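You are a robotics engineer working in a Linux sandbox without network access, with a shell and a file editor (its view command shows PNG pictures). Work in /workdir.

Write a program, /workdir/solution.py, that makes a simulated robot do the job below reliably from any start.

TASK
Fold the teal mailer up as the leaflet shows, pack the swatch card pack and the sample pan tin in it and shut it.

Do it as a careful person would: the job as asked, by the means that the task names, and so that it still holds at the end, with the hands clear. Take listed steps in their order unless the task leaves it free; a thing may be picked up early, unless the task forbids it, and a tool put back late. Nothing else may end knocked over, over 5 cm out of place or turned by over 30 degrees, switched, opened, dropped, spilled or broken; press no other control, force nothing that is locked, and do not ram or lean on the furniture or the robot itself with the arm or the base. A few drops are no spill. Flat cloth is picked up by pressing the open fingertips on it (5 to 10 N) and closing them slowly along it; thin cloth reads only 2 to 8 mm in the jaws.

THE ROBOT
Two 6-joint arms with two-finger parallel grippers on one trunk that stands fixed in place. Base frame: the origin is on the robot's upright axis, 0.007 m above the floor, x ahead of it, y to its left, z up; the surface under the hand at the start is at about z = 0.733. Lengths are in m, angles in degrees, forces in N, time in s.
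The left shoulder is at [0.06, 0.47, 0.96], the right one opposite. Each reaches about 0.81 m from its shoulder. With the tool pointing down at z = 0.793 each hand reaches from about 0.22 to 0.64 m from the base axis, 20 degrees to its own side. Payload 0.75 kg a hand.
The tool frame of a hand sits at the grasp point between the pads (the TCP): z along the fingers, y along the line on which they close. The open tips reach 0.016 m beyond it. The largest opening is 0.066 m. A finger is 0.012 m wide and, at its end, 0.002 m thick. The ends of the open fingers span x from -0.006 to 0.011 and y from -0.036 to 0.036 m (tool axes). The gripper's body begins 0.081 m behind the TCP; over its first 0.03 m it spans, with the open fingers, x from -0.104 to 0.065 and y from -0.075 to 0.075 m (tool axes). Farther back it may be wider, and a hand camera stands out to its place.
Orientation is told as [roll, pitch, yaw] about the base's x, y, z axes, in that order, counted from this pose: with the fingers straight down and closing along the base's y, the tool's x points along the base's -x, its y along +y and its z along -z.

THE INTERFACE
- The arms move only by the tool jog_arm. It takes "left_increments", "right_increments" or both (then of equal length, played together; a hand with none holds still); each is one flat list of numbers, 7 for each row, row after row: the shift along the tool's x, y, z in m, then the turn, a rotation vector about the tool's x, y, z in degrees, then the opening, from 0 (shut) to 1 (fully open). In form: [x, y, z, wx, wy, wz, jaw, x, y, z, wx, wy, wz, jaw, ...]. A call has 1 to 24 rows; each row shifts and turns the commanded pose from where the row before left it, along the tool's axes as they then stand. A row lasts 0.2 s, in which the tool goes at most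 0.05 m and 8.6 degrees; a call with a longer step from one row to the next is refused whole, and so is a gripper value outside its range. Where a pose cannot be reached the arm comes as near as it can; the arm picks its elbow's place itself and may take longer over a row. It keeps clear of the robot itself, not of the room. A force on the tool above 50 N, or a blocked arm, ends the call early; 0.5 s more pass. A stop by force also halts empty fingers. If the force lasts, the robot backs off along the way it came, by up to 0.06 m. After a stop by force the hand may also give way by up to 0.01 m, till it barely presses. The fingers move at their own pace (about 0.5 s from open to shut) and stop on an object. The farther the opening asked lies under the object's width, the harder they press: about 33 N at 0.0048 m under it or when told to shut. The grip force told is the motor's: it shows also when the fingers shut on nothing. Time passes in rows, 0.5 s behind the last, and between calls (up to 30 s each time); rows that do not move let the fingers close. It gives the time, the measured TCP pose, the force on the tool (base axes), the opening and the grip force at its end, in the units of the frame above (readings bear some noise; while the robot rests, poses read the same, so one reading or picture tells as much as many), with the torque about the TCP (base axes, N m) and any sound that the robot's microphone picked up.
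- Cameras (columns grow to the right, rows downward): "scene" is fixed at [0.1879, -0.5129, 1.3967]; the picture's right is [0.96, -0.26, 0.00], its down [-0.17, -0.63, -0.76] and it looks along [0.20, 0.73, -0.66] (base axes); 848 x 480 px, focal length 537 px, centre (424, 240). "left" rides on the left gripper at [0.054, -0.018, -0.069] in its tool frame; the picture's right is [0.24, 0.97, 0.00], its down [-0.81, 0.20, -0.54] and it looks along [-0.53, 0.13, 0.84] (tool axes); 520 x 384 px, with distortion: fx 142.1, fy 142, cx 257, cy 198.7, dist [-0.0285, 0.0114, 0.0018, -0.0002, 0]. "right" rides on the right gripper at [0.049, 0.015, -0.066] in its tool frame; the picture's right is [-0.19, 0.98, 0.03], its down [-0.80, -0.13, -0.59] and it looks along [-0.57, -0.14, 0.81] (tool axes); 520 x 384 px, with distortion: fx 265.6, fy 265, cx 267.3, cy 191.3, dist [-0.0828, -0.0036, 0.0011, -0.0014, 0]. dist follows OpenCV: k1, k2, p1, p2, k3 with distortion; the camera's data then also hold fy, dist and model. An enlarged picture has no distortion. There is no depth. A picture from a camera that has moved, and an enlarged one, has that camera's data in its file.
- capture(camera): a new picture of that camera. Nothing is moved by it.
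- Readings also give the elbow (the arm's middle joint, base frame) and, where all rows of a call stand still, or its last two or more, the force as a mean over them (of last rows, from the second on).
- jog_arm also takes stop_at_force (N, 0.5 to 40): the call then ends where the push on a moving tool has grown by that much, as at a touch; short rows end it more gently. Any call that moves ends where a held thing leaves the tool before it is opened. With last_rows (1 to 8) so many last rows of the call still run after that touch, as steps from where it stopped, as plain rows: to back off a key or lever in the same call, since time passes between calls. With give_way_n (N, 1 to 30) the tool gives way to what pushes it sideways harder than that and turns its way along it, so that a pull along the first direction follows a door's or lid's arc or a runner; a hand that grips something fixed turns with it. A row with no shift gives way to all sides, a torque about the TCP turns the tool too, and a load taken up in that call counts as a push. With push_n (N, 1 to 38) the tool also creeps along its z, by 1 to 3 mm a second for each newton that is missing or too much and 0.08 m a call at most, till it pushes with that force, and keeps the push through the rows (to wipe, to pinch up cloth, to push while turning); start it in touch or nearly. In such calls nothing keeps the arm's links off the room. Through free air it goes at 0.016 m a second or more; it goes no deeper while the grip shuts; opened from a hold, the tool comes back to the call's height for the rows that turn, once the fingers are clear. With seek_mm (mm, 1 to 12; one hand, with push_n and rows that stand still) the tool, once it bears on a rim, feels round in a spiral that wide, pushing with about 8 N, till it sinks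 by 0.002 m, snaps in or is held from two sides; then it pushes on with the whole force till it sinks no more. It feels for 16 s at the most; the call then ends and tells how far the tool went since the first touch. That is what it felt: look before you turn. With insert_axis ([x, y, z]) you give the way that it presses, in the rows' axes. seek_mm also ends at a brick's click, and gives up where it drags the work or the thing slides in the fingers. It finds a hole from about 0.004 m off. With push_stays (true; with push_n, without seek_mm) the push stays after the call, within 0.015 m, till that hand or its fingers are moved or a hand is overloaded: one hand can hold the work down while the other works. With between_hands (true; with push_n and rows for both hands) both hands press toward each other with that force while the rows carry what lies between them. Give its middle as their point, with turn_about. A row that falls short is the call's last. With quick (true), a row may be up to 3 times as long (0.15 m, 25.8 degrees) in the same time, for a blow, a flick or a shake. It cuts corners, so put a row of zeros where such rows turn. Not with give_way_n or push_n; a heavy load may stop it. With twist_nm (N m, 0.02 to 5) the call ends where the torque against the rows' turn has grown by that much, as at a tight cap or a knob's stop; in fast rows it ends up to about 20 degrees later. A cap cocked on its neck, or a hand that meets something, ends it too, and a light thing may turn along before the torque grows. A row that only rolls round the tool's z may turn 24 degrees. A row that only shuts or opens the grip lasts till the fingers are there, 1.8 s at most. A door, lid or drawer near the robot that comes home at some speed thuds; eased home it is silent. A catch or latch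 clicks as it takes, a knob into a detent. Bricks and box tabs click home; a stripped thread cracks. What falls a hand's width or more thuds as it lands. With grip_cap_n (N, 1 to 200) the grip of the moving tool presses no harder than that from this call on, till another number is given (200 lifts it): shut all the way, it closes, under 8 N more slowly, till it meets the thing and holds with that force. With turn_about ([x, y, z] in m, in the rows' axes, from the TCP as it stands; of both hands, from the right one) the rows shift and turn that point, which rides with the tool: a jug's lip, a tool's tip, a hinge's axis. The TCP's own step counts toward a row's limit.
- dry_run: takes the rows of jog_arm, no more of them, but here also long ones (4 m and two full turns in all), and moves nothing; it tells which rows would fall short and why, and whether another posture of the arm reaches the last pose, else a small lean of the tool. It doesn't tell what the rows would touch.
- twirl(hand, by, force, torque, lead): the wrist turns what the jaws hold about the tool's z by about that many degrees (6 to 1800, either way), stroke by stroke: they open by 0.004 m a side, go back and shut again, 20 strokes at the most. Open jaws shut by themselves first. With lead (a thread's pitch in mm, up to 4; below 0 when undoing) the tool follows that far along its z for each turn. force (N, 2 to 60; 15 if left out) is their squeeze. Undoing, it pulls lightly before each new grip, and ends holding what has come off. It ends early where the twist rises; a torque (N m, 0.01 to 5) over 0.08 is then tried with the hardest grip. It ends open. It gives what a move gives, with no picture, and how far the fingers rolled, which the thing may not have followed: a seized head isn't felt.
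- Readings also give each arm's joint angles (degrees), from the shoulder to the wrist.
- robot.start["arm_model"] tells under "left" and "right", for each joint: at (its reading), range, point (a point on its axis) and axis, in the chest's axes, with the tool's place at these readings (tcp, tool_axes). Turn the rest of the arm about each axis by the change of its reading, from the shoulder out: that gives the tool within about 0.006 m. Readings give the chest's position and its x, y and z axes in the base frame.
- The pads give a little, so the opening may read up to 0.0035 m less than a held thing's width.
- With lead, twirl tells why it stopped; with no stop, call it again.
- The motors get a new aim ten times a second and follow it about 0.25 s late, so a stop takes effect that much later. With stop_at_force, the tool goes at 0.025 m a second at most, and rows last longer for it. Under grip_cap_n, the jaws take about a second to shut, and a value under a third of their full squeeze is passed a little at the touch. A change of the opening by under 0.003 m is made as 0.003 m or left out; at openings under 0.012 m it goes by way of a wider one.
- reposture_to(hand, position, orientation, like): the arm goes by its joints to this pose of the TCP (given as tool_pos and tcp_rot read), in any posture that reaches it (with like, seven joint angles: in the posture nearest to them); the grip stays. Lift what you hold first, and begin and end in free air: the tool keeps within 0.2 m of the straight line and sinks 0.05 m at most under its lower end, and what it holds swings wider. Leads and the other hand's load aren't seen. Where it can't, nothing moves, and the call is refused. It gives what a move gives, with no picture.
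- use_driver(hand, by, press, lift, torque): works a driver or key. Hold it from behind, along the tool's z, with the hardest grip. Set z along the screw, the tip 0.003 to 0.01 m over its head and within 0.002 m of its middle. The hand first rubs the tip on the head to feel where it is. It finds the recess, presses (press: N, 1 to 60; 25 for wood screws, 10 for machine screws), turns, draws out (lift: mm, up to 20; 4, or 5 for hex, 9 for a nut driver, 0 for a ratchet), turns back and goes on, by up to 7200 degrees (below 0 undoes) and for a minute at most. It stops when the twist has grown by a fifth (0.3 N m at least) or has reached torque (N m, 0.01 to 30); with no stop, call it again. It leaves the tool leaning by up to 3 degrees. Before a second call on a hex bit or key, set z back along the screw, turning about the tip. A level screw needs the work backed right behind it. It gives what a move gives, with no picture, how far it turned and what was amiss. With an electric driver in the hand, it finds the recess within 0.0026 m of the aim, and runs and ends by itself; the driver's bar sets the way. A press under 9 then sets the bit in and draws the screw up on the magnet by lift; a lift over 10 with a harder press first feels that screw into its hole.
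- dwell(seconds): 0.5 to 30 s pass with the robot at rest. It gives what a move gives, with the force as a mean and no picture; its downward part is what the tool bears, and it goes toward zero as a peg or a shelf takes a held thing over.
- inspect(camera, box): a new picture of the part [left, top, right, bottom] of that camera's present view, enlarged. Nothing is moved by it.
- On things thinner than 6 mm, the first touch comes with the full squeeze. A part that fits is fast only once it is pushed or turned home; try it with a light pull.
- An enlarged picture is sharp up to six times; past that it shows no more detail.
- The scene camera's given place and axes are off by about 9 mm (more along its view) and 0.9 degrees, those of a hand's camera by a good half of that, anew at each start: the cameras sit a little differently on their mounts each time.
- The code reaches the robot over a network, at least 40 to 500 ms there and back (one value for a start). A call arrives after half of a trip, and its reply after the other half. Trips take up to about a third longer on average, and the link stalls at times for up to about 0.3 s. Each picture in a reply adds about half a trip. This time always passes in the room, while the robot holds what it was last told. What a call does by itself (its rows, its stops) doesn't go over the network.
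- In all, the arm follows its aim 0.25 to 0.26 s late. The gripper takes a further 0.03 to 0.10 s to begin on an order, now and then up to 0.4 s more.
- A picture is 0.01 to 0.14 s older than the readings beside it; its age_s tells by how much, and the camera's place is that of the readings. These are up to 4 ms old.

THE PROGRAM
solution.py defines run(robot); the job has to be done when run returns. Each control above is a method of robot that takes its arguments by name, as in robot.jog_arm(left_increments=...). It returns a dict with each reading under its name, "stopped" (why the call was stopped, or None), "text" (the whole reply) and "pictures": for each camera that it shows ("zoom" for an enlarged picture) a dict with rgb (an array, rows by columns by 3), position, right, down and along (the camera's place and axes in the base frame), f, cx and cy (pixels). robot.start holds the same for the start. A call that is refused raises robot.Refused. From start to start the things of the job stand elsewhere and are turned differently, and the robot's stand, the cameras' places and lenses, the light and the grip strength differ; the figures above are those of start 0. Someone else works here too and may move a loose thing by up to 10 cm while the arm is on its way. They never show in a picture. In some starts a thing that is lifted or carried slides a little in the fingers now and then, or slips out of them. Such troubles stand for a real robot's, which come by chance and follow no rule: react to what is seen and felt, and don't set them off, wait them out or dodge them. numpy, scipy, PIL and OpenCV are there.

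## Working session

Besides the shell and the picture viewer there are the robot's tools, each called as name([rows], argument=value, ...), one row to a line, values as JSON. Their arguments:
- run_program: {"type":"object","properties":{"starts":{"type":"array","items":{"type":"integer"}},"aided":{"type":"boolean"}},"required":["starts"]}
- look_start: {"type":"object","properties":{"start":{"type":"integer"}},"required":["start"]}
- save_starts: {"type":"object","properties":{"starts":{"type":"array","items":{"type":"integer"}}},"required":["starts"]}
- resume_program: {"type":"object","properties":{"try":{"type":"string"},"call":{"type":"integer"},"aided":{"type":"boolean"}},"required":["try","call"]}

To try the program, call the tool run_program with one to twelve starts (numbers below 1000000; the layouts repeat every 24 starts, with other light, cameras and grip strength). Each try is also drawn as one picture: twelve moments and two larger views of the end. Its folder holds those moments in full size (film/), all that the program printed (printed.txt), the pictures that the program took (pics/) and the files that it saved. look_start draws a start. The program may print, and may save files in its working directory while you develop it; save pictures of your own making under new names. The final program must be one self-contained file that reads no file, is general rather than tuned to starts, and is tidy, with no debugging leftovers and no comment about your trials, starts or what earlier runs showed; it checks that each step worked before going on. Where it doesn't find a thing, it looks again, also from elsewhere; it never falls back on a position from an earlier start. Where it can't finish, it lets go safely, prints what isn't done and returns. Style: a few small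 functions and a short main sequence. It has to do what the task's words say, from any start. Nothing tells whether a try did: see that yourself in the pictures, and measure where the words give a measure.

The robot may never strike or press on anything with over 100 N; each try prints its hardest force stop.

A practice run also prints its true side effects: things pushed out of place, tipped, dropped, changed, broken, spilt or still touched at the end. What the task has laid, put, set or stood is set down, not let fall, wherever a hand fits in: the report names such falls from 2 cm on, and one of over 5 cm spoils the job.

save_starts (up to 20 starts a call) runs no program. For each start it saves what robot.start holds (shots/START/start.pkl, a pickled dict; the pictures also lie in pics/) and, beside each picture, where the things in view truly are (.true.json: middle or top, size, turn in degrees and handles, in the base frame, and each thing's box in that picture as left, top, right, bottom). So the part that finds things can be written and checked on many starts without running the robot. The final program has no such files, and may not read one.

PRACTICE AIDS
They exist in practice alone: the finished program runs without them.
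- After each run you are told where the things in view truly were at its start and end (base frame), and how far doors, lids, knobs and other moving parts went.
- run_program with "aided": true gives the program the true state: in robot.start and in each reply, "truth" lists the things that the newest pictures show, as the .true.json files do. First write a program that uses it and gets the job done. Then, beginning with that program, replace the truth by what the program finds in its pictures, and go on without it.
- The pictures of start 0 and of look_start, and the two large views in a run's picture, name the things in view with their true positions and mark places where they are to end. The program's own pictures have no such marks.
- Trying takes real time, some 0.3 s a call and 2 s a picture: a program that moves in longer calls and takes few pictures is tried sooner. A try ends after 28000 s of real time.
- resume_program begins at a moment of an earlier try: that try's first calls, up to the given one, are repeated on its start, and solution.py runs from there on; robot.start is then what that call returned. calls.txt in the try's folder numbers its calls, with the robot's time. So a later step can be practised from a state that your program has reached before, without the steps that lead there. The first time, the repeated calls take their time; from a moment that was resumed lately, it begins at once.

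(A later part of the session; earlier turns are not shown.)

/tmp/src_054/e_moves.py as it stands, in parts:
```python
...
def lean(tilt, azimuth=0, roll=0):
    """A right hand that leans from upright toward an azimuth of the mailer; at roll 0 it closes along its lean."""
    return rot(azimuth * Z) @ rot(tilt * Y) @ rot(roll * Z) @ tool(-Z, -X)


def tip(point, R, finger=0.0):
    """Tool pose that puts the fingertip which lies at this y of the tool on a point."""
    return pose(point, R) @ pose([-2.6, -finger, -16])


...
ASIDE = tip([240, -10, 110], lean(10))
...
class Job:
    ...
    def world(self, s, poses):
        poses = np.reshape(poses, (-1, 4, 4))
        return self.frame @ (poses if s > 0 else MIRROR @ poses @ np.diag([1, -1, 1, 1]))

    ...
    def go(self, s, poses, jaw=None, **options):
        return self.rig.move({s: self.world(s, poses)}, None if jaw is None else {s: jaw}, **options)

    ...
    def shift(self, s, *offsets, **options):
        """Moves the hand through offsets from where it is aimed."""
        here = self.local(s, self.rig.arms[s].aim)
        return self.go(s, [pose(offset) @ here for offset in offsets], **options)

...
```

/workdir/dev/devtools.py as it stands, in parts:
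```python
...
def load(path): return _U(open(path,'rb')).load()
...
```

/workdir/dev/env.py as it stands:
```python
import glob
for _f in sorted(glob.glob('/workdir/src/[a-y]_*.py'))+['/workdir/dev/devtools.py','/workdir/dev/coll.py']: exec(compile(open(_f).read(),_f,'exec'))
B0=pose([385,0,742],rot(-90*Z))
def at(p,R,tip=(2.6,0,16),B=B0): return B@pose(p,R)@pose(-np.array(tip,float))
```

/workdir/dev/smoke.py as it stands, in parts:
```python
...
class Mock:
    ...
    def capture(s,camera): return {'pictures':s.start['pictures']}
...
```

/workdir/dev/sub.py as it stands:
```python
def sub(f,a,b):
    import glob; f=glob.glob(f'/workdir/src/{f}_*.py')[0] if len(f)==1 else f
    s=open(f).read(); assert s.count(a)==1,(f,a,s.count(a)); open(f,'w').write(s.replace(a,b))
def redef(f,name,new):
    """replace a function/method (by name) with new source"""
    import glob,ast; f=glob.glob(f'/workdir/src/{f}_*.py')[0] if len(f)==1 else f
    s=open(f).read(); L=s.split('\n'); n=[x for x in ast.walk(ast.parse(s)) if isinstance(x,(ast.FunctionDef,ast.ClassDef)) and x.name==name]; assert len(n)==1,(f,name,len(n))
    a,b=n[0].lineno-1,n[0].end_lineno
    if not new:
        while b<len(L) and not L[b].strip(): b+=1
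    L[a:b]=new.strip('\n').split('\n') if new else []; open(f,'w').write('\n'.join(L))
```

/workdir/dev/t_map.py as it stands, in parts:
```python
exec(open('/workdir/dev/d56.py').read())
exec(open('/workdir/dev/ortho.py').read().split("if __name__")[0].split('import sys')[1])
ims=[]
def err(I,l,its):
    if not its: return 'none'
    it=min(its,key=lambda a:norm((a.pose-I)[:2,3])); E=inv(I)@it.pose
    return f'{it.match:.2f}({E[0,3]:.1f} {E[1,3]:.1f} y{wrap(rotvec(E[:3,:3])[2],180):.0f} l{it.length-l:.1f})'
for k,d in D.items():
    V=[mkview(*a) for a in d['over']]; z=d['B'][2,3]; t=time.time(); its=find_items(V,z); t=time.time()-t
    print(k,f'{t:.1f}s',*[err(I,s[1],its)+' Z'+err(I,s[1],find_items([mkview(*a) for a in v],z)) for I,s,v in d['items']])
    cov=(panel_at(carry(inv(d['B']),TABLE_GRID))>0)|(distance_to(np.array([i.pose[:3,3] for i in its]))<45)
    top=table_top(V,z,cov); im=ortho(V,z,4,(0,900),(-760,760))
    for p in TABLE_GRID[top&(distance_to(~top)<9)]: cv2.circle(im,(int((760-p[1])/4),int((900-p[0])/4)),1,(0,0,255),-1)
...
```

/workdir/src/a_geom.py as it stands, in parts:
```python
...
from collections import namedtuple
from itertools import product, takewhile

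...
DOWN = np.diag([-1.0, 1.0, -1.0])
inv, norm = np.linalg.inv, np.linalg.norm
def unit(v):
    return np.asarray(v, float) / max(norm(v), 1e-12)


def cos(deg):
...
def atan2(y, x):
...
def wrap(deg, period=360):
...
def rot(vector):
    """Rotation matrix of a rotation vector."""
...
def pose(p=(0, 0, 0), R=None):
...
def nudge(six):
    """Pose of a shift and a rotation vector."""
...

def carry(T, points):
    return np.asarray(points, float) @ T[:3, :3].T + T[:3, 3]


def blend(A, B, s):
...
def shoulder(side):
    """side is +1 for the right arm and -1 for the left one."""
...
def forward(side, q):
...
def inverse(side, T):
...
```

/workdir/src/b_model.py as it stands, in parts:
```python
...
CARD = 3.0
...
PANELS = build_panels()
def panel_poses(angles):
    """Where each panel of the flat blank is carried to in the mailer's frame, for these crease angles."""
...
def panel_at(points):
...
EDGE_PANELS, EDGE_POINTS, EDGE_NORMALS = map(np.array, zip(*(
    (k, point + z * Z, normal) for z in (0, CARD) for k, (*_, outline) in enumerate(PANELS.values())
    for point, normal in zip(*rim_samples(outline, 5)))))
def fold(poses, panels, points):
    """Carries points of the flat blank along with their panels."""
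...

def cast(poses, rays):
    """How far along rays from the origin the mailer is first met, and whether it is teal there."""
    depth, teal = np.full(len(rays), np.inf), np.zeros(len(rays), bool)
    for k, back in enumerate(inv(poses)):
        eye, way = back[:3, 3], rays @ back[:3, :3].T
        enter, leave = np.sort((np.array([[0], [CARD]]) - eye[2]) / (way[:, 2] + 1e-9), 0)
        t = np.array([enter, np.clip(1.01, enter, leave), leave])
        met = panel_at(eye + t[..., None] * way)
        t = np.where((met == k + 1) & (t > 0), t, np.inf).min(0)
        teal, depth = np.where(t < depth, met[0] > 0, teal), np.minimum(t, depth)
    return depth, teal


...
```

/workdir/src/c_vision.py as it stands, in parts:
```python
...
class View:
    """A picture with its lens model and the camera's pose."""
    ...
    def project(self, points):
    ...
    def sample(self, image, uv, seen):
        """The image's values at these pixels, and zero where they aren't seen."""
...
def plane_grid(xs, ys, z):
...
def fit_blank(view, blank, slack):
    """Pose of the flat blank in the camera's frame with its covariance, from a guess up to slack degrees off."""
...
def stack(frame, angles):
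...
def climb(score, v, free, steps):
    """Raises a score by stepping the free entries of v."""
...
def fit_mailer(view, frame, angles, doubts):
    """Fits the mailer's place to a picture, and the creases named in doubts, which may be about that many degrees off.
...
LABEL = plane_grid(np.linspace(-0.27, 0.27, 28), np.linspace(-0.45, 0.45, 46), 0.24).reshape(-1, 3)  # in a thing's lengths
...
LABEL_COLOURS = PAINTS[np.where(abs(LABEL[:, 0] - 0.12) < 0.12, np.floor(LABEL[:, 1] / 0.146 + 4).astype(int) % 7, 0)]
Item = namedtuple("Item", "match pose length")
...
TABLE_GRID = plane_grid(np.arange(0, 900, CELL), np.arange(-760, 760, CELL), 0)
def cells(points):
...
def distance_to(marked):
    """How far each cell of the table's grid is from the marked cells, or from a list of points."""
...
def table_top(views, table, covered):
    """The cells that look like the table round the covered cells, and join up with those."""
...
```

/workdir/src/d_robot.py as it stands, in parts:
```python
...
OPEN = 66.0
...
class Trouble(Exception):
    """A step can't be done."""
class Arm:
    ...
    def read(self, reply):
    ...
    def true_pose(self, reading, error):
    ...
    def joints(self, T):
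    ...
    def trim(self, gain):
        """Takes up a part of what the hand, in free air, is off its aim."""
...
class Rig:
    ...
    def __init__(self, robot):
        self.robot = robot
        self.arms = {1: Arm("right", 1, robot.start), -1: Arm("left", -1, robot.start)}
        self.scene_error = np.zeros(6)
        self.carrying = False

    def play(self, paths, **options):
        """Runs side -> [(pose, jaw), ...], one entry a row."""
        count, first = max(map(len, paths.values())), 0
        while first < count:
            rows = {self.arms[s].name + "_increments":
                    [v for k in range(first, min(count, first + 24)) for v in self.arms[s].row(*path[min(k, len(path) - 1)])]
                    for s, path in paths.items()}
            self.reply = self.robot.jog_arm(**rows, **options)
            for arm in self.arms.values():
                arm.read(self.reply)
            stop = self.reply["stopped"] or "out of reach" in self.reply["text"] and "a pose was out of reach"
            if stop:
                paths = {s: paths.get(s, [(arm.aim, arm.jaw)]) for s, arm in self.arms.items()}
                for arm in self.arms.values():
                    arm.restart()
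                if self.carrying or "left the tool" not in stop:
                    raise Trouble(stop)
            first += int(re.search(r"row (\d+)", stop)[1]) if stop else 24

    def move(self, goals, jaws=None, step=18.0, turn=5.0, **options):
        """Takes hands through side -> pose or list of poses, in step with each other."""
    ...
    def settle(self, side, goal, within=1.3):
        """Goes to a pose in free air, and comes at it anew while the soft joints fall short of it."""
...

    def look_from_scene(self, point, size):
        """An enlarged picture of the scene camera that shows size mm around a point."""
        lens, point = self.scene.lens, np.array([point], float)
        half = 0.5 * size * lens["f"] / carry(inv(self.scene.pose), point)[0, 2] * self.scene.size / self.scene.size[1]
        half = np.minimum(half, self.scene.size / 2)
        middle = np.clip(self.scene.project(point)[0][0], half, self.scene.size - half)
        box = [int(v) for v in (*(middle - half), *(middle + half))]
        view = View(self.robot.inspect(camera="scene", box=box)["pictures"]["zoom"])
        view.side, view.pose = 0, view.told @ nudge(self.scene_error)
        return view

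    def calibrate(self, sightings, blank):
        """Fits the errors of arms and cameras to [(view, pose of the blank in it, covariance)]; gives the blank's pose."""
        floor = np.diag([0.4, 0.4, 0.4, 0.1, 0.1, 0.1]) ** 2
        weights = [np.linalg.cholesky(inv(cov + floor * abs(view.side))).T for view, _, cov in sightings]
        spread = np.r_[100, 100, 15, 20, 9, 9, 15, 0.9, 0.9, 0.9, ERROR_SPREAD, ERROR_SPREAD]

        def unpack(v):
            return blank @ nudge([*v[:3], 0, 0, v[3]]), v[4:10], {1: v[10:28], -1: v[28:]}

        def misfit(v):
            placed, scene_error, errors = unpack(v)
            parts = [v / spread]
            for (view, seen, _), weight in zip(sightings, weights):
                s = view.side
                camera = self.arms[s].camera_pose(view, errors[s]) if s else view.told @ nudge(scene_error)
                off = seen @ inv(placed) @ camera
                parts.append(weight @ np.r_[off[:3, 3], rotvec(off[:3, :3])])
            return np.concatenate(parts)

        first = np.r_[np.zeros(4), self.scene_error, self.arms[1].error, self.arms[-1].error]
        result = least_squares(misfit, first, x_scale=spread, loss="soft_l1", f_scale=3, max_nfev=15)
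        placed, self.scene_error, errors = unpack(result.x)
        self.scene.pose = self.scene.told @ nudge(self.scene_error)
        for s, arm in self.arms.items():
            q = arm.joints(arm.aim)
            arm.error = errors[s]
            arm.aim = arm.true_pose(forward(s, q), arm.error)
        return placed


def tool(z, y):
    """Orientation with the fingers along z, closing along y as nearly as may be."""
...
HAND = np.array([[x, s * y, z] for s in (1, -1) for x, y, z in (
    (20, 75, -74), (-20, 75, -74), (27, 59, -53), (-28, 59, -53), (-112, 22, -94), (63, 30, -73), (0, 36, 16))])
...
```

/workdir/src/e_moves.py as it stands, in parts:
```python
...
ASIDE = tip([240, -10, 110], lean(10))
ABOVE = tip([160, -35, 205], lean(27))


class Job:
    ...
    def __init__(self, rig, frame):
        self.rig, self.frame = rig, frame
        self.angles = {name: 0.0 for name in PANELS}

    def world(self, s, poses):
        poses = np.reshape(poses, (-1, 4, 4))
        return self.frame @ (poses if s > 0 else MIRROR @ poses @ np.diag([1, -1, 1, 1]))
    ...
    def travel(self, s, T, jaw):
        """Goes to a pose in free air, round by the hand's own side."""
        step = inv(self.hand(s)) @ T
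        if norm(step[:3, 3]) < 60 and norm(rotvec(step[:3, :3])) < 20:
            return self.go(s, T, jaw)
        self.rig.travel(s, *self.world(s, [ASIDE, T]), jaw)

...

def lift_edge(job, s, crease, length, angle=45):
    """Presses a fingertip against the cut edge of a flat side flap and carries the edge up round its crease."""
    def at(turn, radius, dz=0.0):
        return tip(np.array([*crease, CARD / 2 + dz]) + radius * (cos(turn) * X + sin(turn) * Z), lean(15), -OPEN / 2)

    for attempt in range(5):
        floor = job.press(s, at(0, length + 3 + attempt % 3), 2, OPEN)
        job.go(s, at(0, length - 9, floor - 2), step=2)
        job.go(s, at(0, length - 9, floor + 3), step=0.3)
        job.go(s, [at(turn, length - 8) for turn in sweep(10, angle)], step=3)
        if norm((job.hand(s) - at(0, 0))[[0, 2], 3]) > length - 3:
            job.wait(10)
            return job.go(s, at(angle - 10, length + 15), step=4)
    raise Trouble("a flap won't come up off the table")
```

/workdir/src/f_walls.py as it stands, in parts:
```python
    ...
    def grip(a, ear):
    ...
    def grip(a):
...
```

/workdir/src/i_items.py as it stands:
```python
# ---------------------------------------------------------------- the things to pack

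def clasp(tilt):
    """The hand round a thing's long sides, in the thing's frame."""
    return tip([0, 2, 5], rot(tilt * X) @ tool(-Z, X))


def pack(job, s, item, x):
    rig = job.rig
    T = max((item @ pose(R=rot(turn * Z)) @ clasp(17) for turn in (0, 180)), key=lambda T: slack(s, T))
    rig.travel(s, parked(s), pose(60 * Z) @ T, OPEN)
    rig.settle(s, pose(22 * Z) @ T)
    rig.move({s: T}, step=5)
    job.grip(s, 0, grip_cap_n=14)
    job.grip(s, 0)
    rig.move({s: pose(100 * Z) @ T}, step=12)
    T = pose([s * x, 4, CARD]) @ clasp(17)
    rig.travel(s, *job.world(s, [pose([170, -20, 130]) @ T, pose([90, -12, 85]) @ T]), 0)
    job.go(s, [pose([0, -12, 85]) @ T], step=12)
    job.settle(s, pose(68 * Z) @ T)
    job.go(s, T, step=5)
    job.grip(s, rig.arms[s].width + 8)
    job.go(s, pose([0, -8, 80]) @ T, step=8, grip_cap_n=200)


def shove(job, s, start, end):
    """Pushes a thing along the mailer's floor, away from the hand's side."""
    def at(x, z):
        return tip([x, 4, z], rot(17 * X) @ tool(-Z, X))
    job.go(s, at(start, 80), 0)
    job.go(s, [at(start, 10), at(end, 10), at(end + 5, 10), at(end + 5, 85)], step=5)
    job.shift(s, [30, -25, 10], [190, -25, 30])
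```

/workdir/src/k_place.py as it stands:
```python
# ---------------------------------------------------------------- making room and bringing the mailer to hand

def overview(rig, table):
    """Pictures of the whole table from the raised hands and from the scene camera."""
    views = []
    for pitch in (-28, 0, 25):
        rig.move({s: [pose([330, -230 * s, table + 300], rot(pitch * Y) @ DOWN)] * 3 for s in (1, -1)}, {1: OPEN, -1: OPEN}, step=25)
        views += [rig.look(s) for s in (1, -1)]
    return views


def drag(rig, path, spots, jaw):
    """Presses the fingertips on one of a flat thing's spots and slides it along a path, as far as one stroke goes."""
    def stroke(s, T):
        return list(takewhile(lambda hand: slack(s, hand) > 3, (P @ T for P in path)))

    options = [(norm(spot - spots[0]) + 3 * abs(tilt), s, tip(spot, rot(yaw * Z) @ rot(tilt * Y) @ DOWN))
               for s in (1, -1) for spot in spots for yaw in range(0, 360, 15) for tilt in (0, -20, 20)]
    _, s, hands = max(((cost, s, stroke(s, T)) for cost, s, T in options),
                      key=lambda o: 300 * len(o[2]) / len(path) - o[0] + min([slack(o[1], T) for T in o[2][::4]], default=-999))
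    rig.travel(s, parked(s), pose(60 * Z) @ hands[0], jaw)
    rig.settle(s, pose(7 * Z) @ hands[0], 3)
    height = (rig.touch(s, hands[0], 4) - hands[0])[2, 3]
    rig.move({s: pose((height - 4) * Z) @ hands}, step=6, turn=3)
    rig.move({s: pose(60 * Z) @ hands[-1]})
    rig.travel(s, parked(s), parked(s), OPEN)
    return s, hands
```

View /workdir/view/a.png

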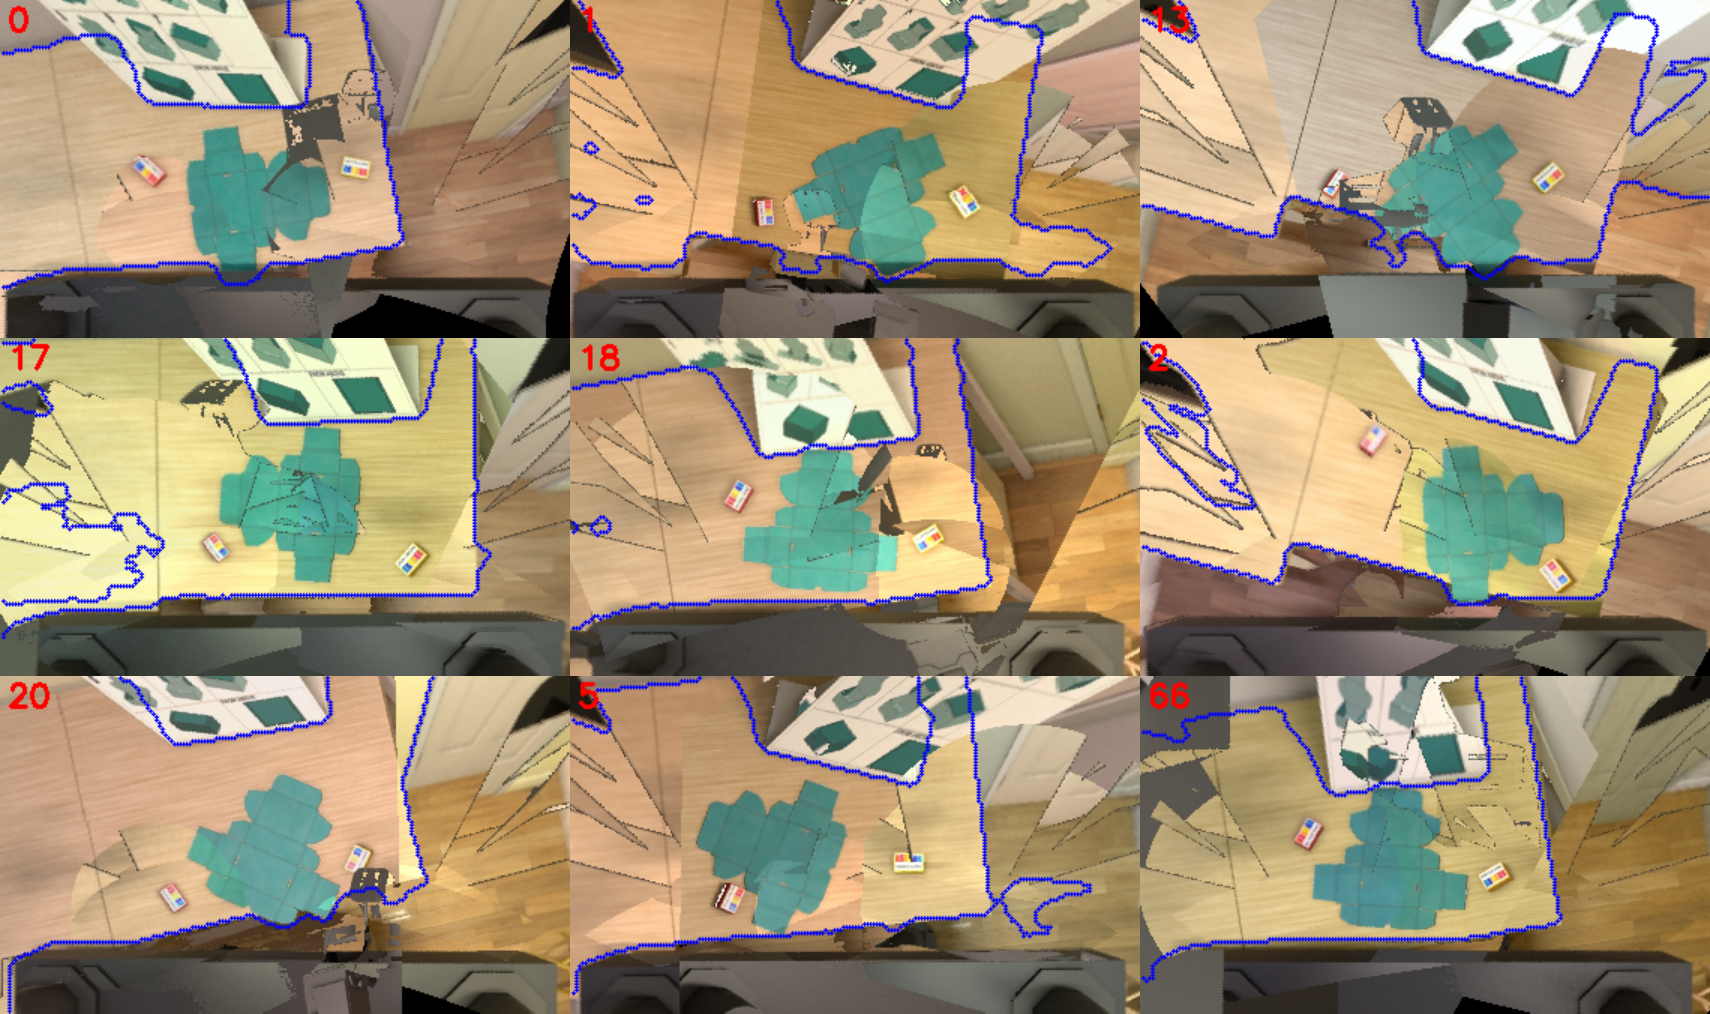

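```bash
cd /workdir; grep -n -i "box" dev/t4.py | head -8; python3 - <<'E'
exec(open('/workdir/dev/env.py').read())
r=load('/workdir/runs/026_start23/placed.ck'); print(r[3]['B'])
E
cat dev/region.py
```

```text
5:def boxes(j):
21:        d=sorted((round(dist(carry(T,pts(*b)),(-500,-900,700),(170,900,830))),k) for k,b in boxes(1).items())
25:        d=sorted((round(dist(carry(D,pts(*b)),*c)),k,l) for k,b in boxes(o[4]).items() for l,c in boxes(o[3]).items())
29:        d=min((round(dist(carry(inv(o[1][0])@T,pts(*b)),*c)),k,l) for T in o[2][-6:] for k,b in boxes(o[4]).items() for l,c in boxes(o[3]).items()); print('free',d,end=' ')
[[ -0.    1.    0.  391.3]
 [ -1.   -0.    0.   20. ]
 [  0.    0.    1.  747.5]
 [  0.    0.    0.    1. ]]
# feasibility of the smoke run's poses when the mailer lies elsewhere
exec(open('/workdir/dev/env.py').read())
f=open('/tmp/smoke/moves.pkl','rb'); S=[]
while True:
    try: n,paths,hands,(B1,A1),_=pickle.load(f)
    except EOFError: break
    who=n.split()[1].split(':')[0]
    for h,p in paths.items():
        ks=[len(p)-1] if len(p)>10 and any(norm((T-W(h,ASIDE,B1))[:3,3])<1 for T,_ in p) else range(len(p)-1,-1,-4)
        S+=[(who,h,inv(B1)@p[k][0],p[k][1]) for k in ks if abs((inv(B1)@p[k][0])[0,3])<235 or who!='pack']
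def sl(h,T,jaw):
    q=inverse(h,T); w=carry(T,np.vstack([_PARTS[k]+_sh(k,jaw) for k in _PARTS]))
    return min((69-q[1],'q1'),(q[2]-25,'q2'),(173-abs(q[3]),'q3'),(q[4]-8,'q4lo'),(124-q[4],'q4hi'),(173-abs(q[5]),'q5'),(np.maximum(w[:,0]-173,w[:,2]-833).min(),'plat'))
if __name__=='__main__':
  for x,y,yaw in [(385,0,-90),(340,0,-90),(360,0,-90),(410,0,-90),(385,30,-90),(385,-30,-90),(385,0,-80),(385,0,-100)]:
    B=pose([x,y,731],rot(yaw*Z)); worst_={}
    for who,h,T,jaw in S:
        k=who+'.'+'RL'[h<0]; worst_[k]=min(worst_.get(k,(99,'')),sl(h,B@T,jaw))
    print(x,y,yaw,' '.join(f'{k}:{v[1]}={v[0]:.0f}' for k,v in worst_.items() if v[0]<5))
```

```bash
cd /workdir && sed -n 5,9p dev/t4.py | cut -c1-420
```

```text
def boxes(j):
    h=j*33
    b={'rail':((-20,-75,-105),(20,75,-74)),'body':((-40,-25,-135),(20,25,-86)),'d405':((-116,-22,-139),(-63,22,-94)),'cam':((40,-30,-95),(63,30,-73)),'wrist':((-35,-35,-220),(35,35,-135))}
    for s in(1,-1):
        for n,(x0,x1,y0,y1,z0,z1) in enumerate([(-5,9,0,7,0,16),(-12,13,2,15,-18,0),(-20,18,4,23,-36,-18),(-27,27,6,26,-74,-36)]):
```

```bash
cd /workdir && ls src && grep -n "^def \|^class \|^[A-Z_]* =" src/c_vision.py src/d_robot.py src/k_place.py src/i_items.py src/m_main.py | cut -c1-110; grep -n "job.look\|def " src/f_walls.py
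```

```text
a_geom.py
b_model.py
c_vision.py
d_robot.py
e_moves.py
f_walls.py
g_sides.py
h_lid.py
i_items.py
k_place.py
m_main.py
src/c_vision.py:3:class View:
src/c_vision.py:59:def plane_grid(xs, ys, z):
src/c_vision.py:64:def search_blank(views, table):
src/c_vision.py:82:def match_rim(view, blank, reach):
src/c_vision.py:100:def fit_blank(view, blank, slack):
src/c_vision.py:126:def stack(frame, angles):
src/c_vision.py:130:def match_edges(view, poses, reach):
src/c_vision.py:149:def coverage(view, poses):
src/c_vision.py:158:def climb(score, v, free, steps):
src/c_vision.py:171:def fit_mailer(view, frame, angles, doubts):
src/c_vision.py:213:LABEL = plane_grid(np.linspace(-0.27, 0.27, 28), np.linspace(-0.45, 0.45, 46), 0.24).resha
src/c_vision.py:214:PAINTS = np.array([(240, 240, 235), (70, 150, 215), (85, 85, 220), (243, 230, 95), (243, 1
src/c_vision.py:215:LABEL_COLOURS = PAINTS[np.where(abs(LABEL[:, 0] - 0.12) < 0.12, np.floor(LABEL[:, 1] / 0.1
src/c_vision.py:219:def find_items(views, table):
src/c_vision.py:244:CELL = 8
src/c_vision.py:245:TABLE_GRID = plane_grid(np.arange(0, 900, CELL), np.arange(-760, 760, CELL), 0)
src/c_vision.py:248:def cells(points):
src/c_vision.py:252:def distance_to(marked):
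src/c_vision.py:259:def table_top(views, table, covered):
src/d_robot.py:3:OPEN = 66.0
src/d_robot.py:4:SAG = 3.3 * Z  # of an arm that was told to stay where it is
src/d_robot.py:5:ERROR_SPREAD = np.array([1.5, 1, 1, 3, 2, 3, 2, 2, 2, 0.4, 0.4, 0.4, 5, 5, 5, 1, 1, 1])
src/d_robot.py:8:def lead(q, way):
src/d_robot.py:16:class Trouble(Exception):
src/d_robot.py:20:class Arm:
src/d_robot.py:73:class Rig:
src/d_robot.py:207:def tool(z, y):
src/d_robot.py:213:HAND = np.array([[x, s * y, z] for s in (1, -1) for x, y, z in (
src/d_robot.py:217:def slack(side, T):
src/d_robot.py:224:def parked(side):
src/d_robot.py:228:def in_reach(side, T):
src/d_robot.py:233:def survey(rig):
src/k_place.py:3:def overview(rig, table):
src/k_place.py:12:def drag(rig, path, spots, jaw):
src/i_items.py:3:def clasp(tilt):
src/i_items.py:8:def pack(job, s, item, x):
src/i_items.py:26:def shove(job, s, start, end):
src/m_main.py:3:def fold_walls(job):
src/m_main.py:15:def fold_sides(job):
src/m_main.py:33:def crease_lid(job):
6:def ear_grip(wall, angle, ear, slant, flip):
13:def start_wall(job, s, wall):
15:    def grip(a, ear):
31:    job.look(s, {wall: 0.53 * angle, (wall + " ear", s): 27})
34:def overbend_wall(job, s, wall, angle):
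36:    def grip(a):
50:    job.look(s, {wall: 85, (wall + " ear", s): -4, (wall + " ear", -s): -10})
```

```bash
cd /workdir && cp -r src /tmp/src_bak && python3 - <<'E'
exec(open('/workdir/dev/sub.py').read())
sub('a','from itertools','from contextlib import contextmanager\nfrom itertools')
sub('a','def carry(T, points):','''def laid(x, y, yaw, z):
    """Pose of a thing that lies on the table."""
    return pose([x, y, z], rot(yaw * Z))


def place_of(T):
    return np.array([*T[:2, 3], atan2(T[1, 0], T[0, 0])])


def carry(T, points):''')
# model / vision
redef('c','stack','')
sub('b','def cast(poses, rays):','''def stack(frame, angles):
    return frame @ np.array(list(panel_poses(angles).values()))


def cloud(frame, angles, inset=0):
    """Points along the edges of all panels."""
    return fold(stack(frame, angles), EDGE_PANELS[::5], (EDGE_POINTS - inset * EDGE_NORMALS)[::5])


def cast(poses, rays):''')
redef('c','search_blank','''
def search_mailer(views, angles, guesses, table):
    """The mailer's rough pose: the one, from the best of some guesses (x, y, yaw), that puts most of it on teal."""
    def score(v):
        return sum(view.sample(view.card, *view.project(carry(laid(*v, table), points))).sum() for view in views)

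    points = cloud(np.eye(4), angles, 2)
    best = sorted(guesses, key=score)[-6:]
    return laid(*max((climb(score, np.array(v, float), range(3), (16, 8, 4, 2, 1)) for v in best), key=score), table)
''')
redef('c','find_items','''
def fit_item(view, guesses, table):
    """Fits the label, with its row of paint swatches, that the things to pack bear; guesses are (x, y, yaw)."""
    def match(v):
        colours = view.sample(view.rgb, *view.project(carry(laid(*v[:3], table), LABEL * v[3])))
        seen, known = (unit((c - c.mean(0)).ravel()) for c in (colours, LABEL_COLOURS))
        return seen @ known - ((v[3] - 74) / 70) ** 2

    v = climb(match, max((np.r_[guess, 74] for guess in guesses), key=match), range(4), (6, 3, 1.5, 0.7))
    return Item(match(v), laid(*v[:3], table), v[3])


def find_items(views, table):
    """The two things to pack, as far as they are seen."""
    grid, found, items = plane_grid(np.arange(150, 800, 3), np.arange(-700, 700, 3), table + 18), [], []
    for view in views:
        red, green, blue = view.sample(view.rgb, *view.project(grid.reshape(-1, 3))).T.reshape(3, *grid.shape[:2])
        blueness = cv2.blur(blue - np.maximum(red, green), (3, 3))
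        peaks = (blueness == cv2.dilate(blueness, np.ones((21, 21)))) & (blueness > 12)
        for spot in grid[peaks][np.argsort(-blueness[peaks])[:6]]:
            found.append(fit_item(view, [(*(spot - rot(yaw * Z) @ [9, -16, 0])[:2], yaw) for yaw in range(0, 360, 15)], table))
    for item in sorted(found, key=lambda item: -item.match):
        if item.match > 0.65 and all(norm((item.pose - other.pose)[:2, 3]) > 35 for other in items):
            items.append(item)
    return items[:2]
''')
# robot
sub('d','        self.carrying = False\n','        self.scene = View(robot.start["pictures"]["scene"])\n')
sub('d','if self.carrying or "left the tool"','if "left the tool"')
redef('d','travel','''
    def travel(self, side, goal, jaw, via=None):
        """Takes a hand through free air by its joints, so that it can turn far without meeting their ends.

        It does most of its rolling at the pose via."""
        arm = self.arms[side]
        stops = [arm.joints(arm.aim), arm.joints(goal)]
        if via is not None:
            middle = arm.joints(via)
            stops[1:1] = [np.r_[middle[:5], np.clip(q[5] + (q[3] - middle[3]) * cos((q[4] + middle[4]) / 2), -165, 165)] for q in stops]
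        steps = np.vstack([np.linspace(a, b, 2 + int(abs(b - a).max() / 4))[1:] for a, b in zip(stops, stops[1:])])
        self.move({side: [arm.true_pose(forward(side, q), arm.error) for q in steps] + [goal] * 2}, {side: jaw}, step=25, turn=6.5)
        arm.trim(0.6)
''')
redef('d','look_from_scene','''
    def look_from_scene(self):
        view = View(self.robot.capture(camera="scene")["pictures"]["scene"])
        view.side, view.pose = 0, view.told @ nudge(self.scene_error)
        return view

    def overview(self, table, sides, offset):
        """Pictures of the whole table from the scene camera and from raised hands, offset mm farther apart."""
        for s in sides:
            self.travel(s, parked(s), OPEN)
        views = [self.look_from_scene()]
        for pitch in (-20, 2, 25):
            self.move({s: [pose([330, -s * (230 + offset), table + 300], rot(pitch * Y) @ DOWN)] * 3 for s in sides}, step=25)
            views += [self.look(s) for s in sides]
        self.move({s: parked(s) for s in sides}, step=25)
        return views
''')
sub('d','        self.scene = View(robot.start["pictures"]["scene"])\n','')
sub('d','        self.scene.pose = self.scene.told @ nudge(self.scene_error)\n','')
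s=open('/workdir/src/d_robot.py').read(); s=s[:s.index('HAND = np.array')]
s+='''HAND = np.array([[(-20, -56, -36), (18, 56, -18)], [(-27, -59, -74), (27, 59, -36)], [(-20, -75, -105), (20, 75, -74)],
                 [(20, -30, -100), (63, 30, -73)], [(-116, -25, -139), (20, 25, -90)], [(-35, -35, -220), (35, 35, -135)]])  # boxes
HAND_POINTS = np.array([point for low, high in HAND for point in product(*np.linspace(low, high, 3).T)])


def slack(side, T):
    """How far (mm or degrees) an open hand at this pose is from the ends of the joints, the arm's foot and the platform."""
    q, points = inverse(side, T), carry(T, HAND_POINTS)
    return min(67 - q[1], q[2] - 22, 170 - max(abs(q[2:])), q[4] - 10, 122 - q[4],
               norm((points - shoulder(side))[:, :2], axis=1).min() - 95, (points[:, ::2] - [177, 837]).max(1).min())


def parked(side):
    return pose([300, -400 * side, 1010], DOWN)


def in_reach(side, T):
    """The pose, drawn toward the hand's parking place as far as its arm needs."""
    way = (parked(side) - T)[:3, 3] * [1, 1, 0]
    return max((pose(u * way) @ T for u in np.arange(0, 0.8, 0.03)), key=lambda T: min(slack(side, T), 2))


def survey(rig):
    """Finds the flat blank and calibrates both arms and the cameras on it."""
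    def sight(view, doubt):
        fit = fit_blank(view, blank, doubt)
        return [(view, *fit)] if fit else []

    views = [View(picture) for picture in rig.robot.start["pictures"].values()]
    for offset in (0, 80, None):
        blank = search_mailer(views, {}, product(range(260, 570, 40), range(-320, 330, 40), range(0, 360, 15)), 742)
        sightings = []
        for s in (1, -1):
            rig.travel(-s, parked(-s), OPEN)
            middle = carry(blank, [0, 40, 0])
            spot = np.array([np.clip(middle[0], 340, 420), -s * max(-s * middle[1], -30), middle[2]])
            for dx, dy, height, roll, pitch, yaw in ((0, 60, 190, 0, 0, 0), (30, 40, 120, 40, 0, 0), (0, 0, 100, 15, -25, 40),
                                                     (-30, 0, 90, 35, 0, 90), (40, 80, 110, -10, 15, 130), (50, 20, 100, 10, 20, 50)):
                R = rot(s * roll * X) @ rot(pitch * Y) @ rot(s * yaw * Z) @ DOWN
                rig.travel(s, in_reach(s, pose(spot + [dx, -s * dy, 0] - height * R[:, 2], R)), OPEN)
                sightings += sight(rig.look(s), 10)
            rig.travel(s, parked(s), OPEN)
            blank = rig.calibrate(sightings, blank)
        if all(sum(view.side == s for view, *_ in sightings) > 3 for s in (1, -1)):
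            return rig.calibrate(sightings + sight(rig.look_from_scene(), 3), blank)
        if offset is None:
            raise Trouble("the flat mailer wasn't found")
        views = rig.overview(742, (1, -1), offset)


'''
open('/workdir/src/d_robot.py','w').write(s)
# job
sub('e','ABOVE = tip([160, -35, 205], lean(27))\n','')
sub('e','''        self.angles = {name: 0.0 for name in PANELS}
''','''        self.angles = {name: 0.0 for name in PANELS}
        self.play = {}  # by how many degrees each crease may shift unbidden
        self.items = []
''')
sub('e','self.rig.travel(s, *self.world(s, [ASIDE, T]), jaw)','self.rig.travel(s, self.world(s, T)[0], jaw, self.world(s, ASIDE)[0])')
redef('e','look','''
    def locate(self, view, changed=()):
        """Takes the mailer's place and angles from a picture, and tells whether they fit it."""
        frame, angles, share = fit_mailer(view, self.frame, self.angles, {**self.play, **dict.fromkeys(changed, 20)})
        if share > 0.72:
            self.frame, self.angles = frame, angles
        return share > 0.72

    def look_round(self, sides=(1, -1), offset=0):
        """Seeks the mailer and the things to pack all over the table. Gives the pictures."""
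        table, shifts = self.frame[2, 3], range(-120, 121, 30)
        views = self.rig.overview(table, sides, offset)
        self.frame = search_mailer(views, self.angles, place_of(self.frame) + list(product(shifts, shifts, range(-45, 46, 15))), table)
        self.items = find_items(views, table)
        return views

    def look(self, s, changes=()):
        """Looks at the mailer from above a hand's side; changes are the angles expected of creases that were worked on."""
        arm = self.rig.arms[s]
        self.angles.update(changes)
        self.play.update(dict.fromkeys(changes, 4))
        upmost = arm.mount[:3, :3] @ [0, -arm.lens.lens["cy"] / arm.lens.lens["f"], 1]
        for attempt, (eye, tilt) in enumerate((([190, -25, 280], 43), ([130, -35, 310], 30), ([240, -35, 260], 48))):
            if attempt:
                self.look_round([s], 40 * attempt)
            self.travel(s, pose(eye, lean(tilt) @ rot(max(18 - atan2(upmost[0], upmost[2]), 0) * Y)) @ pose([-52, 0, 68]), OPEN)
            if self.locate(self.rig.look(s, cloud(self.frame, self.angles)), changes):
                return
        raise Trouble("the mailer isn't seen as it should be")
''')
sub('e','def lift_edge(job','''def insist(step, job, *arguments):
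    """Does a step, and again while it tells that it hasn't worked."""
    if not any(step(job, *arguments) for _ in range(3)):
        raise Trouble("the step '%s' didn't work" % step.__name__.replace("_", " "))


def lift_edge(job''')
open('/workdir/src/i_items.py','w').write('''# ---------------------------------------------------------------- the things to pack

CLASP = tip([0, 2, 5], rot(17 * X) @ tool(-Z, X))  # the hand round a thing's long sides, in the thing's frame


def room(s, T, mailer):
    """How much a hand has to spare on its way down to a pose, at the robot and at these points of the mailer."""
    def spare(T):
        points = carry(inv(T), mailer)[:, None]
        return min(slack(s, T), np.maximum(HAND[:, 0] - points, points - HAND[:, 1]).max(2).min())
    return min(spare(pose(z * Z) @ T) for z in (0, 35, 70))


def best_clasp(place, mailer):
    """(room, side, pose) of the best way to take a thing that lies at this pose."""
    options = [(s, place @ laid(0, 0, turn, 0) @ CLASP) for s in (1, -1) for turn in (0, 180)]
    return max(((room(s, T, mailer), s, T) for s, T in options), key=lambda option: option[0])


def push(job, item):
    """Pushes a thing that can't be taken where it lies toward the middle of the nearer arm's reach."""
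    def stroke(heading, tilt, turn):
        frame = laid(x, y, heading, job.frame[2, 3])
        behind = abs(frame[:3, 0] @ item.pose[:3, :2]) @ [0.34, 0.5] * item.length
        return [frame @ tip([along - behind, 0, 7], rot(tilt * Y) @ rot(turn * Z) @ DOWN) for along in (-8 - max(tilt, 0) / 3, 45)]

    rig, (x, y, _) = job.rig, place_of(item.pose)
    s = 1 if y < 0 else -1
    options = product(atan2(-330 * s - y, 400 - x) + np.arange(-45, 46, 15), (0, 15, 25, 35, 42), (0, 180))
    first, last = max((stroke(*option) for option in options), key=lambda way: min(room(s, T, mailer_of(job)) for T in way))
    rig.travel(s, first @ pose(-90 * Z), 24, parked(s))
    rig.settle(s, pose(22 * Z) @ first)
    rig.move({s: [first, last, blend(last, first, 0.15), pose(50 * Z) @ last]}, step=5)


def mailer_of(job):
    return cloud(job.frame, job.angles)


def pick(job, item):
    """Lifts a thing by its long sides. Gives the hand's side, or None if it has to be looked for anew."""
    rig = job.rig
    spare, s, T = best_clasp(item.pose, mailer_of(job))
    if spare < 0:
        return push(job, item)
    rig.travel(s, pose(70 * Z) @ T, OPEN, parked(s))
    rig.settle(s, pose(35 * Z) @ T)
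    seen = fit_item(rig.look(s), [place_of(item.pose)], job.frame[2, 3])
    if seen.match > 0.45 and norm(seen.pose - item.pose) < 12:
        T = seen.pose @ inv(item.pose) @ T
        rig.move({s: [pose(20 * Z) @ T, T]}, step=5)
        job.grip(s, 0, grip_cap_n=14)
        if not 34 < job.grip(s, 0) < 58:
            job.grip(s, OPEN, grip_cap_n=200)
    rig.move({s: pose(42 * Z) @ T}, step=8)
    return s if holds_item(job, s) else None


def holds_item(job, s):
    return job.rig.arms[s].jaw == 0 and job.rig.arms[s].width > 34


def set_down(job, s, T, way_up):
    job.rig.move({s: [pose(-Z) @ T] * 2}, step=5)
    job.grip(s, job.rig.arms[s].width + 9)
    job.rig.move({s: pose(way_up) @ T}, step=8, grip_cap_n=200)


def shove(job, s, start, end):
    """Pushes a thing along the mailer's floor, away from the hand's side."""
    def at(x, z):
        return pose([x, 2, z]) @ CLASP
    job.go(s, at(start, 75), 0)
    job.go(s, [at(start, 5), at(end, 5), at(end + 5, 5), at(end + 5, 80)], step=5)


def put_in(job, s, packed):
    """Sets the thing in a hand down in the mailer, beside those at these x."""
    width = job.rig.arms[s].width + 1
    T = pose([np.copysign(47 - width / 2, -s * packed[0] if packed else -1), 4, CARD]) @ CLASP
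    job.shift(s, 45 * Z, step=12)
    job.rig.travel(s, job.world(s, pose([100, -12, 85]) @ T)[0], 0, job.world(s, pose([270, -20, 100]) @ T)[0])
    job.go(s, pose([0, -12, 80]) @ T, step=12)
    job.settle(s, pose(68 * Z) @ T)
    if holds_item(job, s):
        set_down(job, s, job.world(s, T)[0], [-8, 0, 80])
        if not packed:
            shove(job, s, width - 33, width - 62)
    job.shift(s, [30, -17, 10], [190, -17, 30])


def look_for_items(job):
    for offset in (0, 70, -60, 150):
        views = job.look_round(offset=offset)
        if len(job.items) == 2:
            return views
    raise Trouble("one of the things to pack wasn't found")


def pack(job):
    for _ in range(10):
        look_for_items(job)
        places = [place_of(inv(job.frame) @ item.pose) for item in job.items]
        outside = [item for item, (x, y, _) in zip(job.items, places) if abs(x) > 80 or abs(y) > 50]
        if not outside:
            return
        job.look(1)
        job.rig.travel(1, parked(1), OPEN)
        if s := pick(job, max(outside, key=lambda item: item.length)):
            put_in(job, s, [x for x, y, _ in places if abs(x) <= 80 and abs(y) <= 50])
    raise Trouble("the things couldn't be packed")


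''')
open('/workdir/src/k_place.py','w').write('''# ---------------------------------------------------------------- making room and bringing the mailer to hand

PIVOT = pose([0, 45, 0])
OPEN_BOX = {name: 90 for name in PANELS if name not in ("lid", "tuck", ("wing", 1), ("wing", -1))}
LOW_HANDS = np.vstack([plane_grid(np.arange(*xs, 6), np.arange(*ys, 6), 0).reshape(-1, 3) for xs, ys in (
    ((-276, 128), (-140, 152)), ((-345, 346), (-24, 25)), ((140, 179), (122, 181)))])  # where they pass low while folding
HANDY = (abs(TABLE_GRID[..., 0] - 450) < 170) & (abs(norm(abs(TABLE_GRID[..., :2]) - shoulder(-1)[:2], axis=2) - 420) < 160)


def route(start, middle, goal):
    """Poses that shift the mailer's pivot to a spot, turn it there and shift it on to its goal."""
    first, last = place_of(start @ PIVOT), place_of(goal @ PIVOT)
    last[2] = first[2] + wrap(last[2] - first[2])
    keys = np.array([first, [*middle, first[2]], [*middle, last[2]], last])
    steps = [v for a, b in zip(keys, keys[1:]) for v in np.linspace(a, b, int(norm((b - a) / [10, 10, 3])), endpoint=False)]
    return np.array([laid(*v, start[2, 3]) for v in steps + [last]]) @ inv(PIVOT)


def plan(job, top):
    """The mailer's way to the place of work, as far as the leaflet allows; that place; and [(thing, spot)] to move first."""
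    def weigh(work, path):
        swept = np.vstack([carry(T, rim) for T in path])
        away = distance_to(np.vstack([swept, carry(work, LOW_HANDS)]))
        cost = len(path) + 8 * max(16 - leaflet[cells(swept)].min(), 0) + 8 * max(70 - inland[cells((path @ PIVOT)[:, :3, 3])].min(), 0)
        moves = []
        for item, other in (job.items, job.items[::-1]):
            if away[cells(carry(item.pose, 1.2 * item.length * LABEL))].min() < 8 or hemmed(item, work):
                spots = TABLE_GRID[HANDY & (away > 60) & (inland > 48) & (distance_to(other.pose[None, :3, 3]) > 110)]
                efforts = norm(spots[:, :2] - item.pose[:2, 3], axis=1) / 10 + np.maximum(80 - inland[cells(spots)], 0) / 3
                cost += 15 + efforts.min(initial=1000)
                moves += [(item, spots[efforts.argmin()])] if len(spots) else []
        return cost, path, work, moves

    def hemmed(item, work):
        return best_clasp(item.pose, cloud(work, OPEN_BOX))[0] < 4 < best_clasp(item.pose, cloud(work, {}))[0]

    inland, leaflet = distance_to(~top), distance_to(~top & (TABLE_GRID[..., 0] > 520))
    rim = cloud(np.eye(4), job.angles)
    rim, options = rim[rim[:, 2] < 30], []
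    for y in {np.clip(job.frame[1, 3], -20, 20), -15, 15}:
        work = laid(385 if inland[cells(np.array([330, y]))] > 45 else 398, y, -90, job.frame[2, 3])
        goal = max((pose(-back * X) @ work for back in range(0, 86, 5)), key=lambda T: min(leaflet[cells(carry(T, rim))].min(), 16))
        middles = [*product(range(310, 421, 22), range(-160, 161, 40)), *((T @ PIVOT)[:2, 3] for T in (job.frame, goal))]
        options += [weigh(work, route(job.frame, middle, goal)) for middle in middles]
    return min(options, key=lambda option: option[0])[1:]


def move_aside(job, item, spot, work):
    if s := pick(job, item):
        options = [laid(*spot[:2], yaw, job.frame[2, 3]) @ CLASP for yaw in range(0, 360, 15)]
        T = max(options, key=lambda T: room(s, T, cloud(work, OPEN_BOX)))
        job.rig.travel(s, pose(42 * Z) @ T, 0)
        if holds_item(job, s):
            set_down(job, s, T, 60 * Z)


def drag(job, path):
    """Spreads the fingertips in one of the base's slots and slides the mailer along a path, as far as that arm reaches."""
    def stroke(s, T):
        return list(takewhile(lambda frame: slack(s, frame @ T) > 0, [job.frame, *path]))

    rig = job.rig
    slots = [(s, tip([76.75 * x, 0, 0], tool(-Z, e * X))) for s, x, e in product((1, -1), repeat=3)]
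    s, T = max(slots, key=lambda slot: len(stroke(*slot)) + slack(slot[0], job.frame @ slot[1]) / 100)
    frames = stroke(s, T)
    if not frames:
        raise Trouble("the mailer lies out of reach")
    rig.travel(s, in_reach(s, job.frame @ pose(120 * Z) @ T), OPEN, parked(s))
    for dx in (0, 2, -2, 4, -4, 1, -1) if job.locate(rig.look(s)) else ():
        rig.move({s: job.frame @ pose([dx, 0, 14]) @ T}, {s: 0}, grip_cap_n=200)
        rig.settle(s, job.frame @ pose([dx, 0, 7]) @ T, 0.9)
        rig.move({s: [job.frame @ pose([dx, 0, -2]) @ T] * 2}, step=2)
        job.grip(s, 14)
        if job.grip(s, 14) < 4:
            rig.move({s: [frame @ pose(-Z) @ T for frame in frames]}, step=6, turn=3)
            job.frame = frames[-1]
            job.grip(s, 0)
            break
    rig.move({s: pose(60 * Z) @ rig.arms[s].aim})


def set_out(job):
    """Brings the mailer to where both hands can work on it, with the things to pack out of the way."""
    for _ in range(14):
        views = look_for_items(job)
        covered = (panel_at(carry(inv(job.frame), TABLE_GRID)) > 0) | (distance_to(np.array([item.pose[:3, 3] for item in job.items])) < 40)
        path, work, moves = plan(job, table_top(views, job.frame[2, 3], covered))
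        if moves:
            move_aside(job, *moves[0], work)
        elif (abs(place_of(inv(path[-1]) @ job.frame)) > [10, 12, 3]).any():
            drag(job, path)
        else:
            return
    raise Trouble("the mailer couldn't be brought within reach of both hands")


''')
E
cat > dev/t_search.py <<'E'
exec(open('/workdir/dev/env.py').read())
out=[]
for d in sorted(glob.glob('/workdir/shots/*'),key=lambda d:int(d.split('/')[-1])):
    st=pickle.load(open(d+'/start.pkl','rb')); t=[t for f in glob.glob(d+'/pics/*.true.json') for t in json.load(open(f))['things'] if t['name']=='teal mailer'][0]
    t0=time.time(); B=search_mailer([View(p) for p in st['pictures'].values()],{},product(range(260,570,40),range(-320,330,40),range(0,360,15)),742)
    e=place_of(inv(laid(*1000*np.array(t['centre'][:2]),t['yaw'],742))@B); out.append(f"{d.split('/')[-1]}:{norm(e[:2]):.0f}/{e[2]:.0f}")
print(*out,time.time()-t0)
E
python3 dev/t_search.py
```

```text
0:77/-103 1:18/-6 2:119/132 3:76/-121 4:72/-122 5:85/126 6:90/-125 7:28/3 8:4/-2 9:53/-125 10:15/2 11:65/125 12:18/1 13:22/-1 14:9/-2 15:88/130 16:59/125 17:70/-117 18:44/-124 19:27/3 20:27/8 21:66/-132 22:11/-1 23:4/0 24:69/-116 25:14/-7 26:50/-116 27:69/-118 29:37/6 31:18/6 33:58/-125 34:3/-1 35:31/5 37:29/2 39:75/-88 40:30/-2 41:65/-117 42:6/-1 43:75/-124 44:71/113 46:70/-118 48:14/-1 50:68/-117 53:3/-1 61:29/6 63:69/-82 64:61/125 66:14/1 68:11/1 74:79/-124 0.9348280429840088
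```

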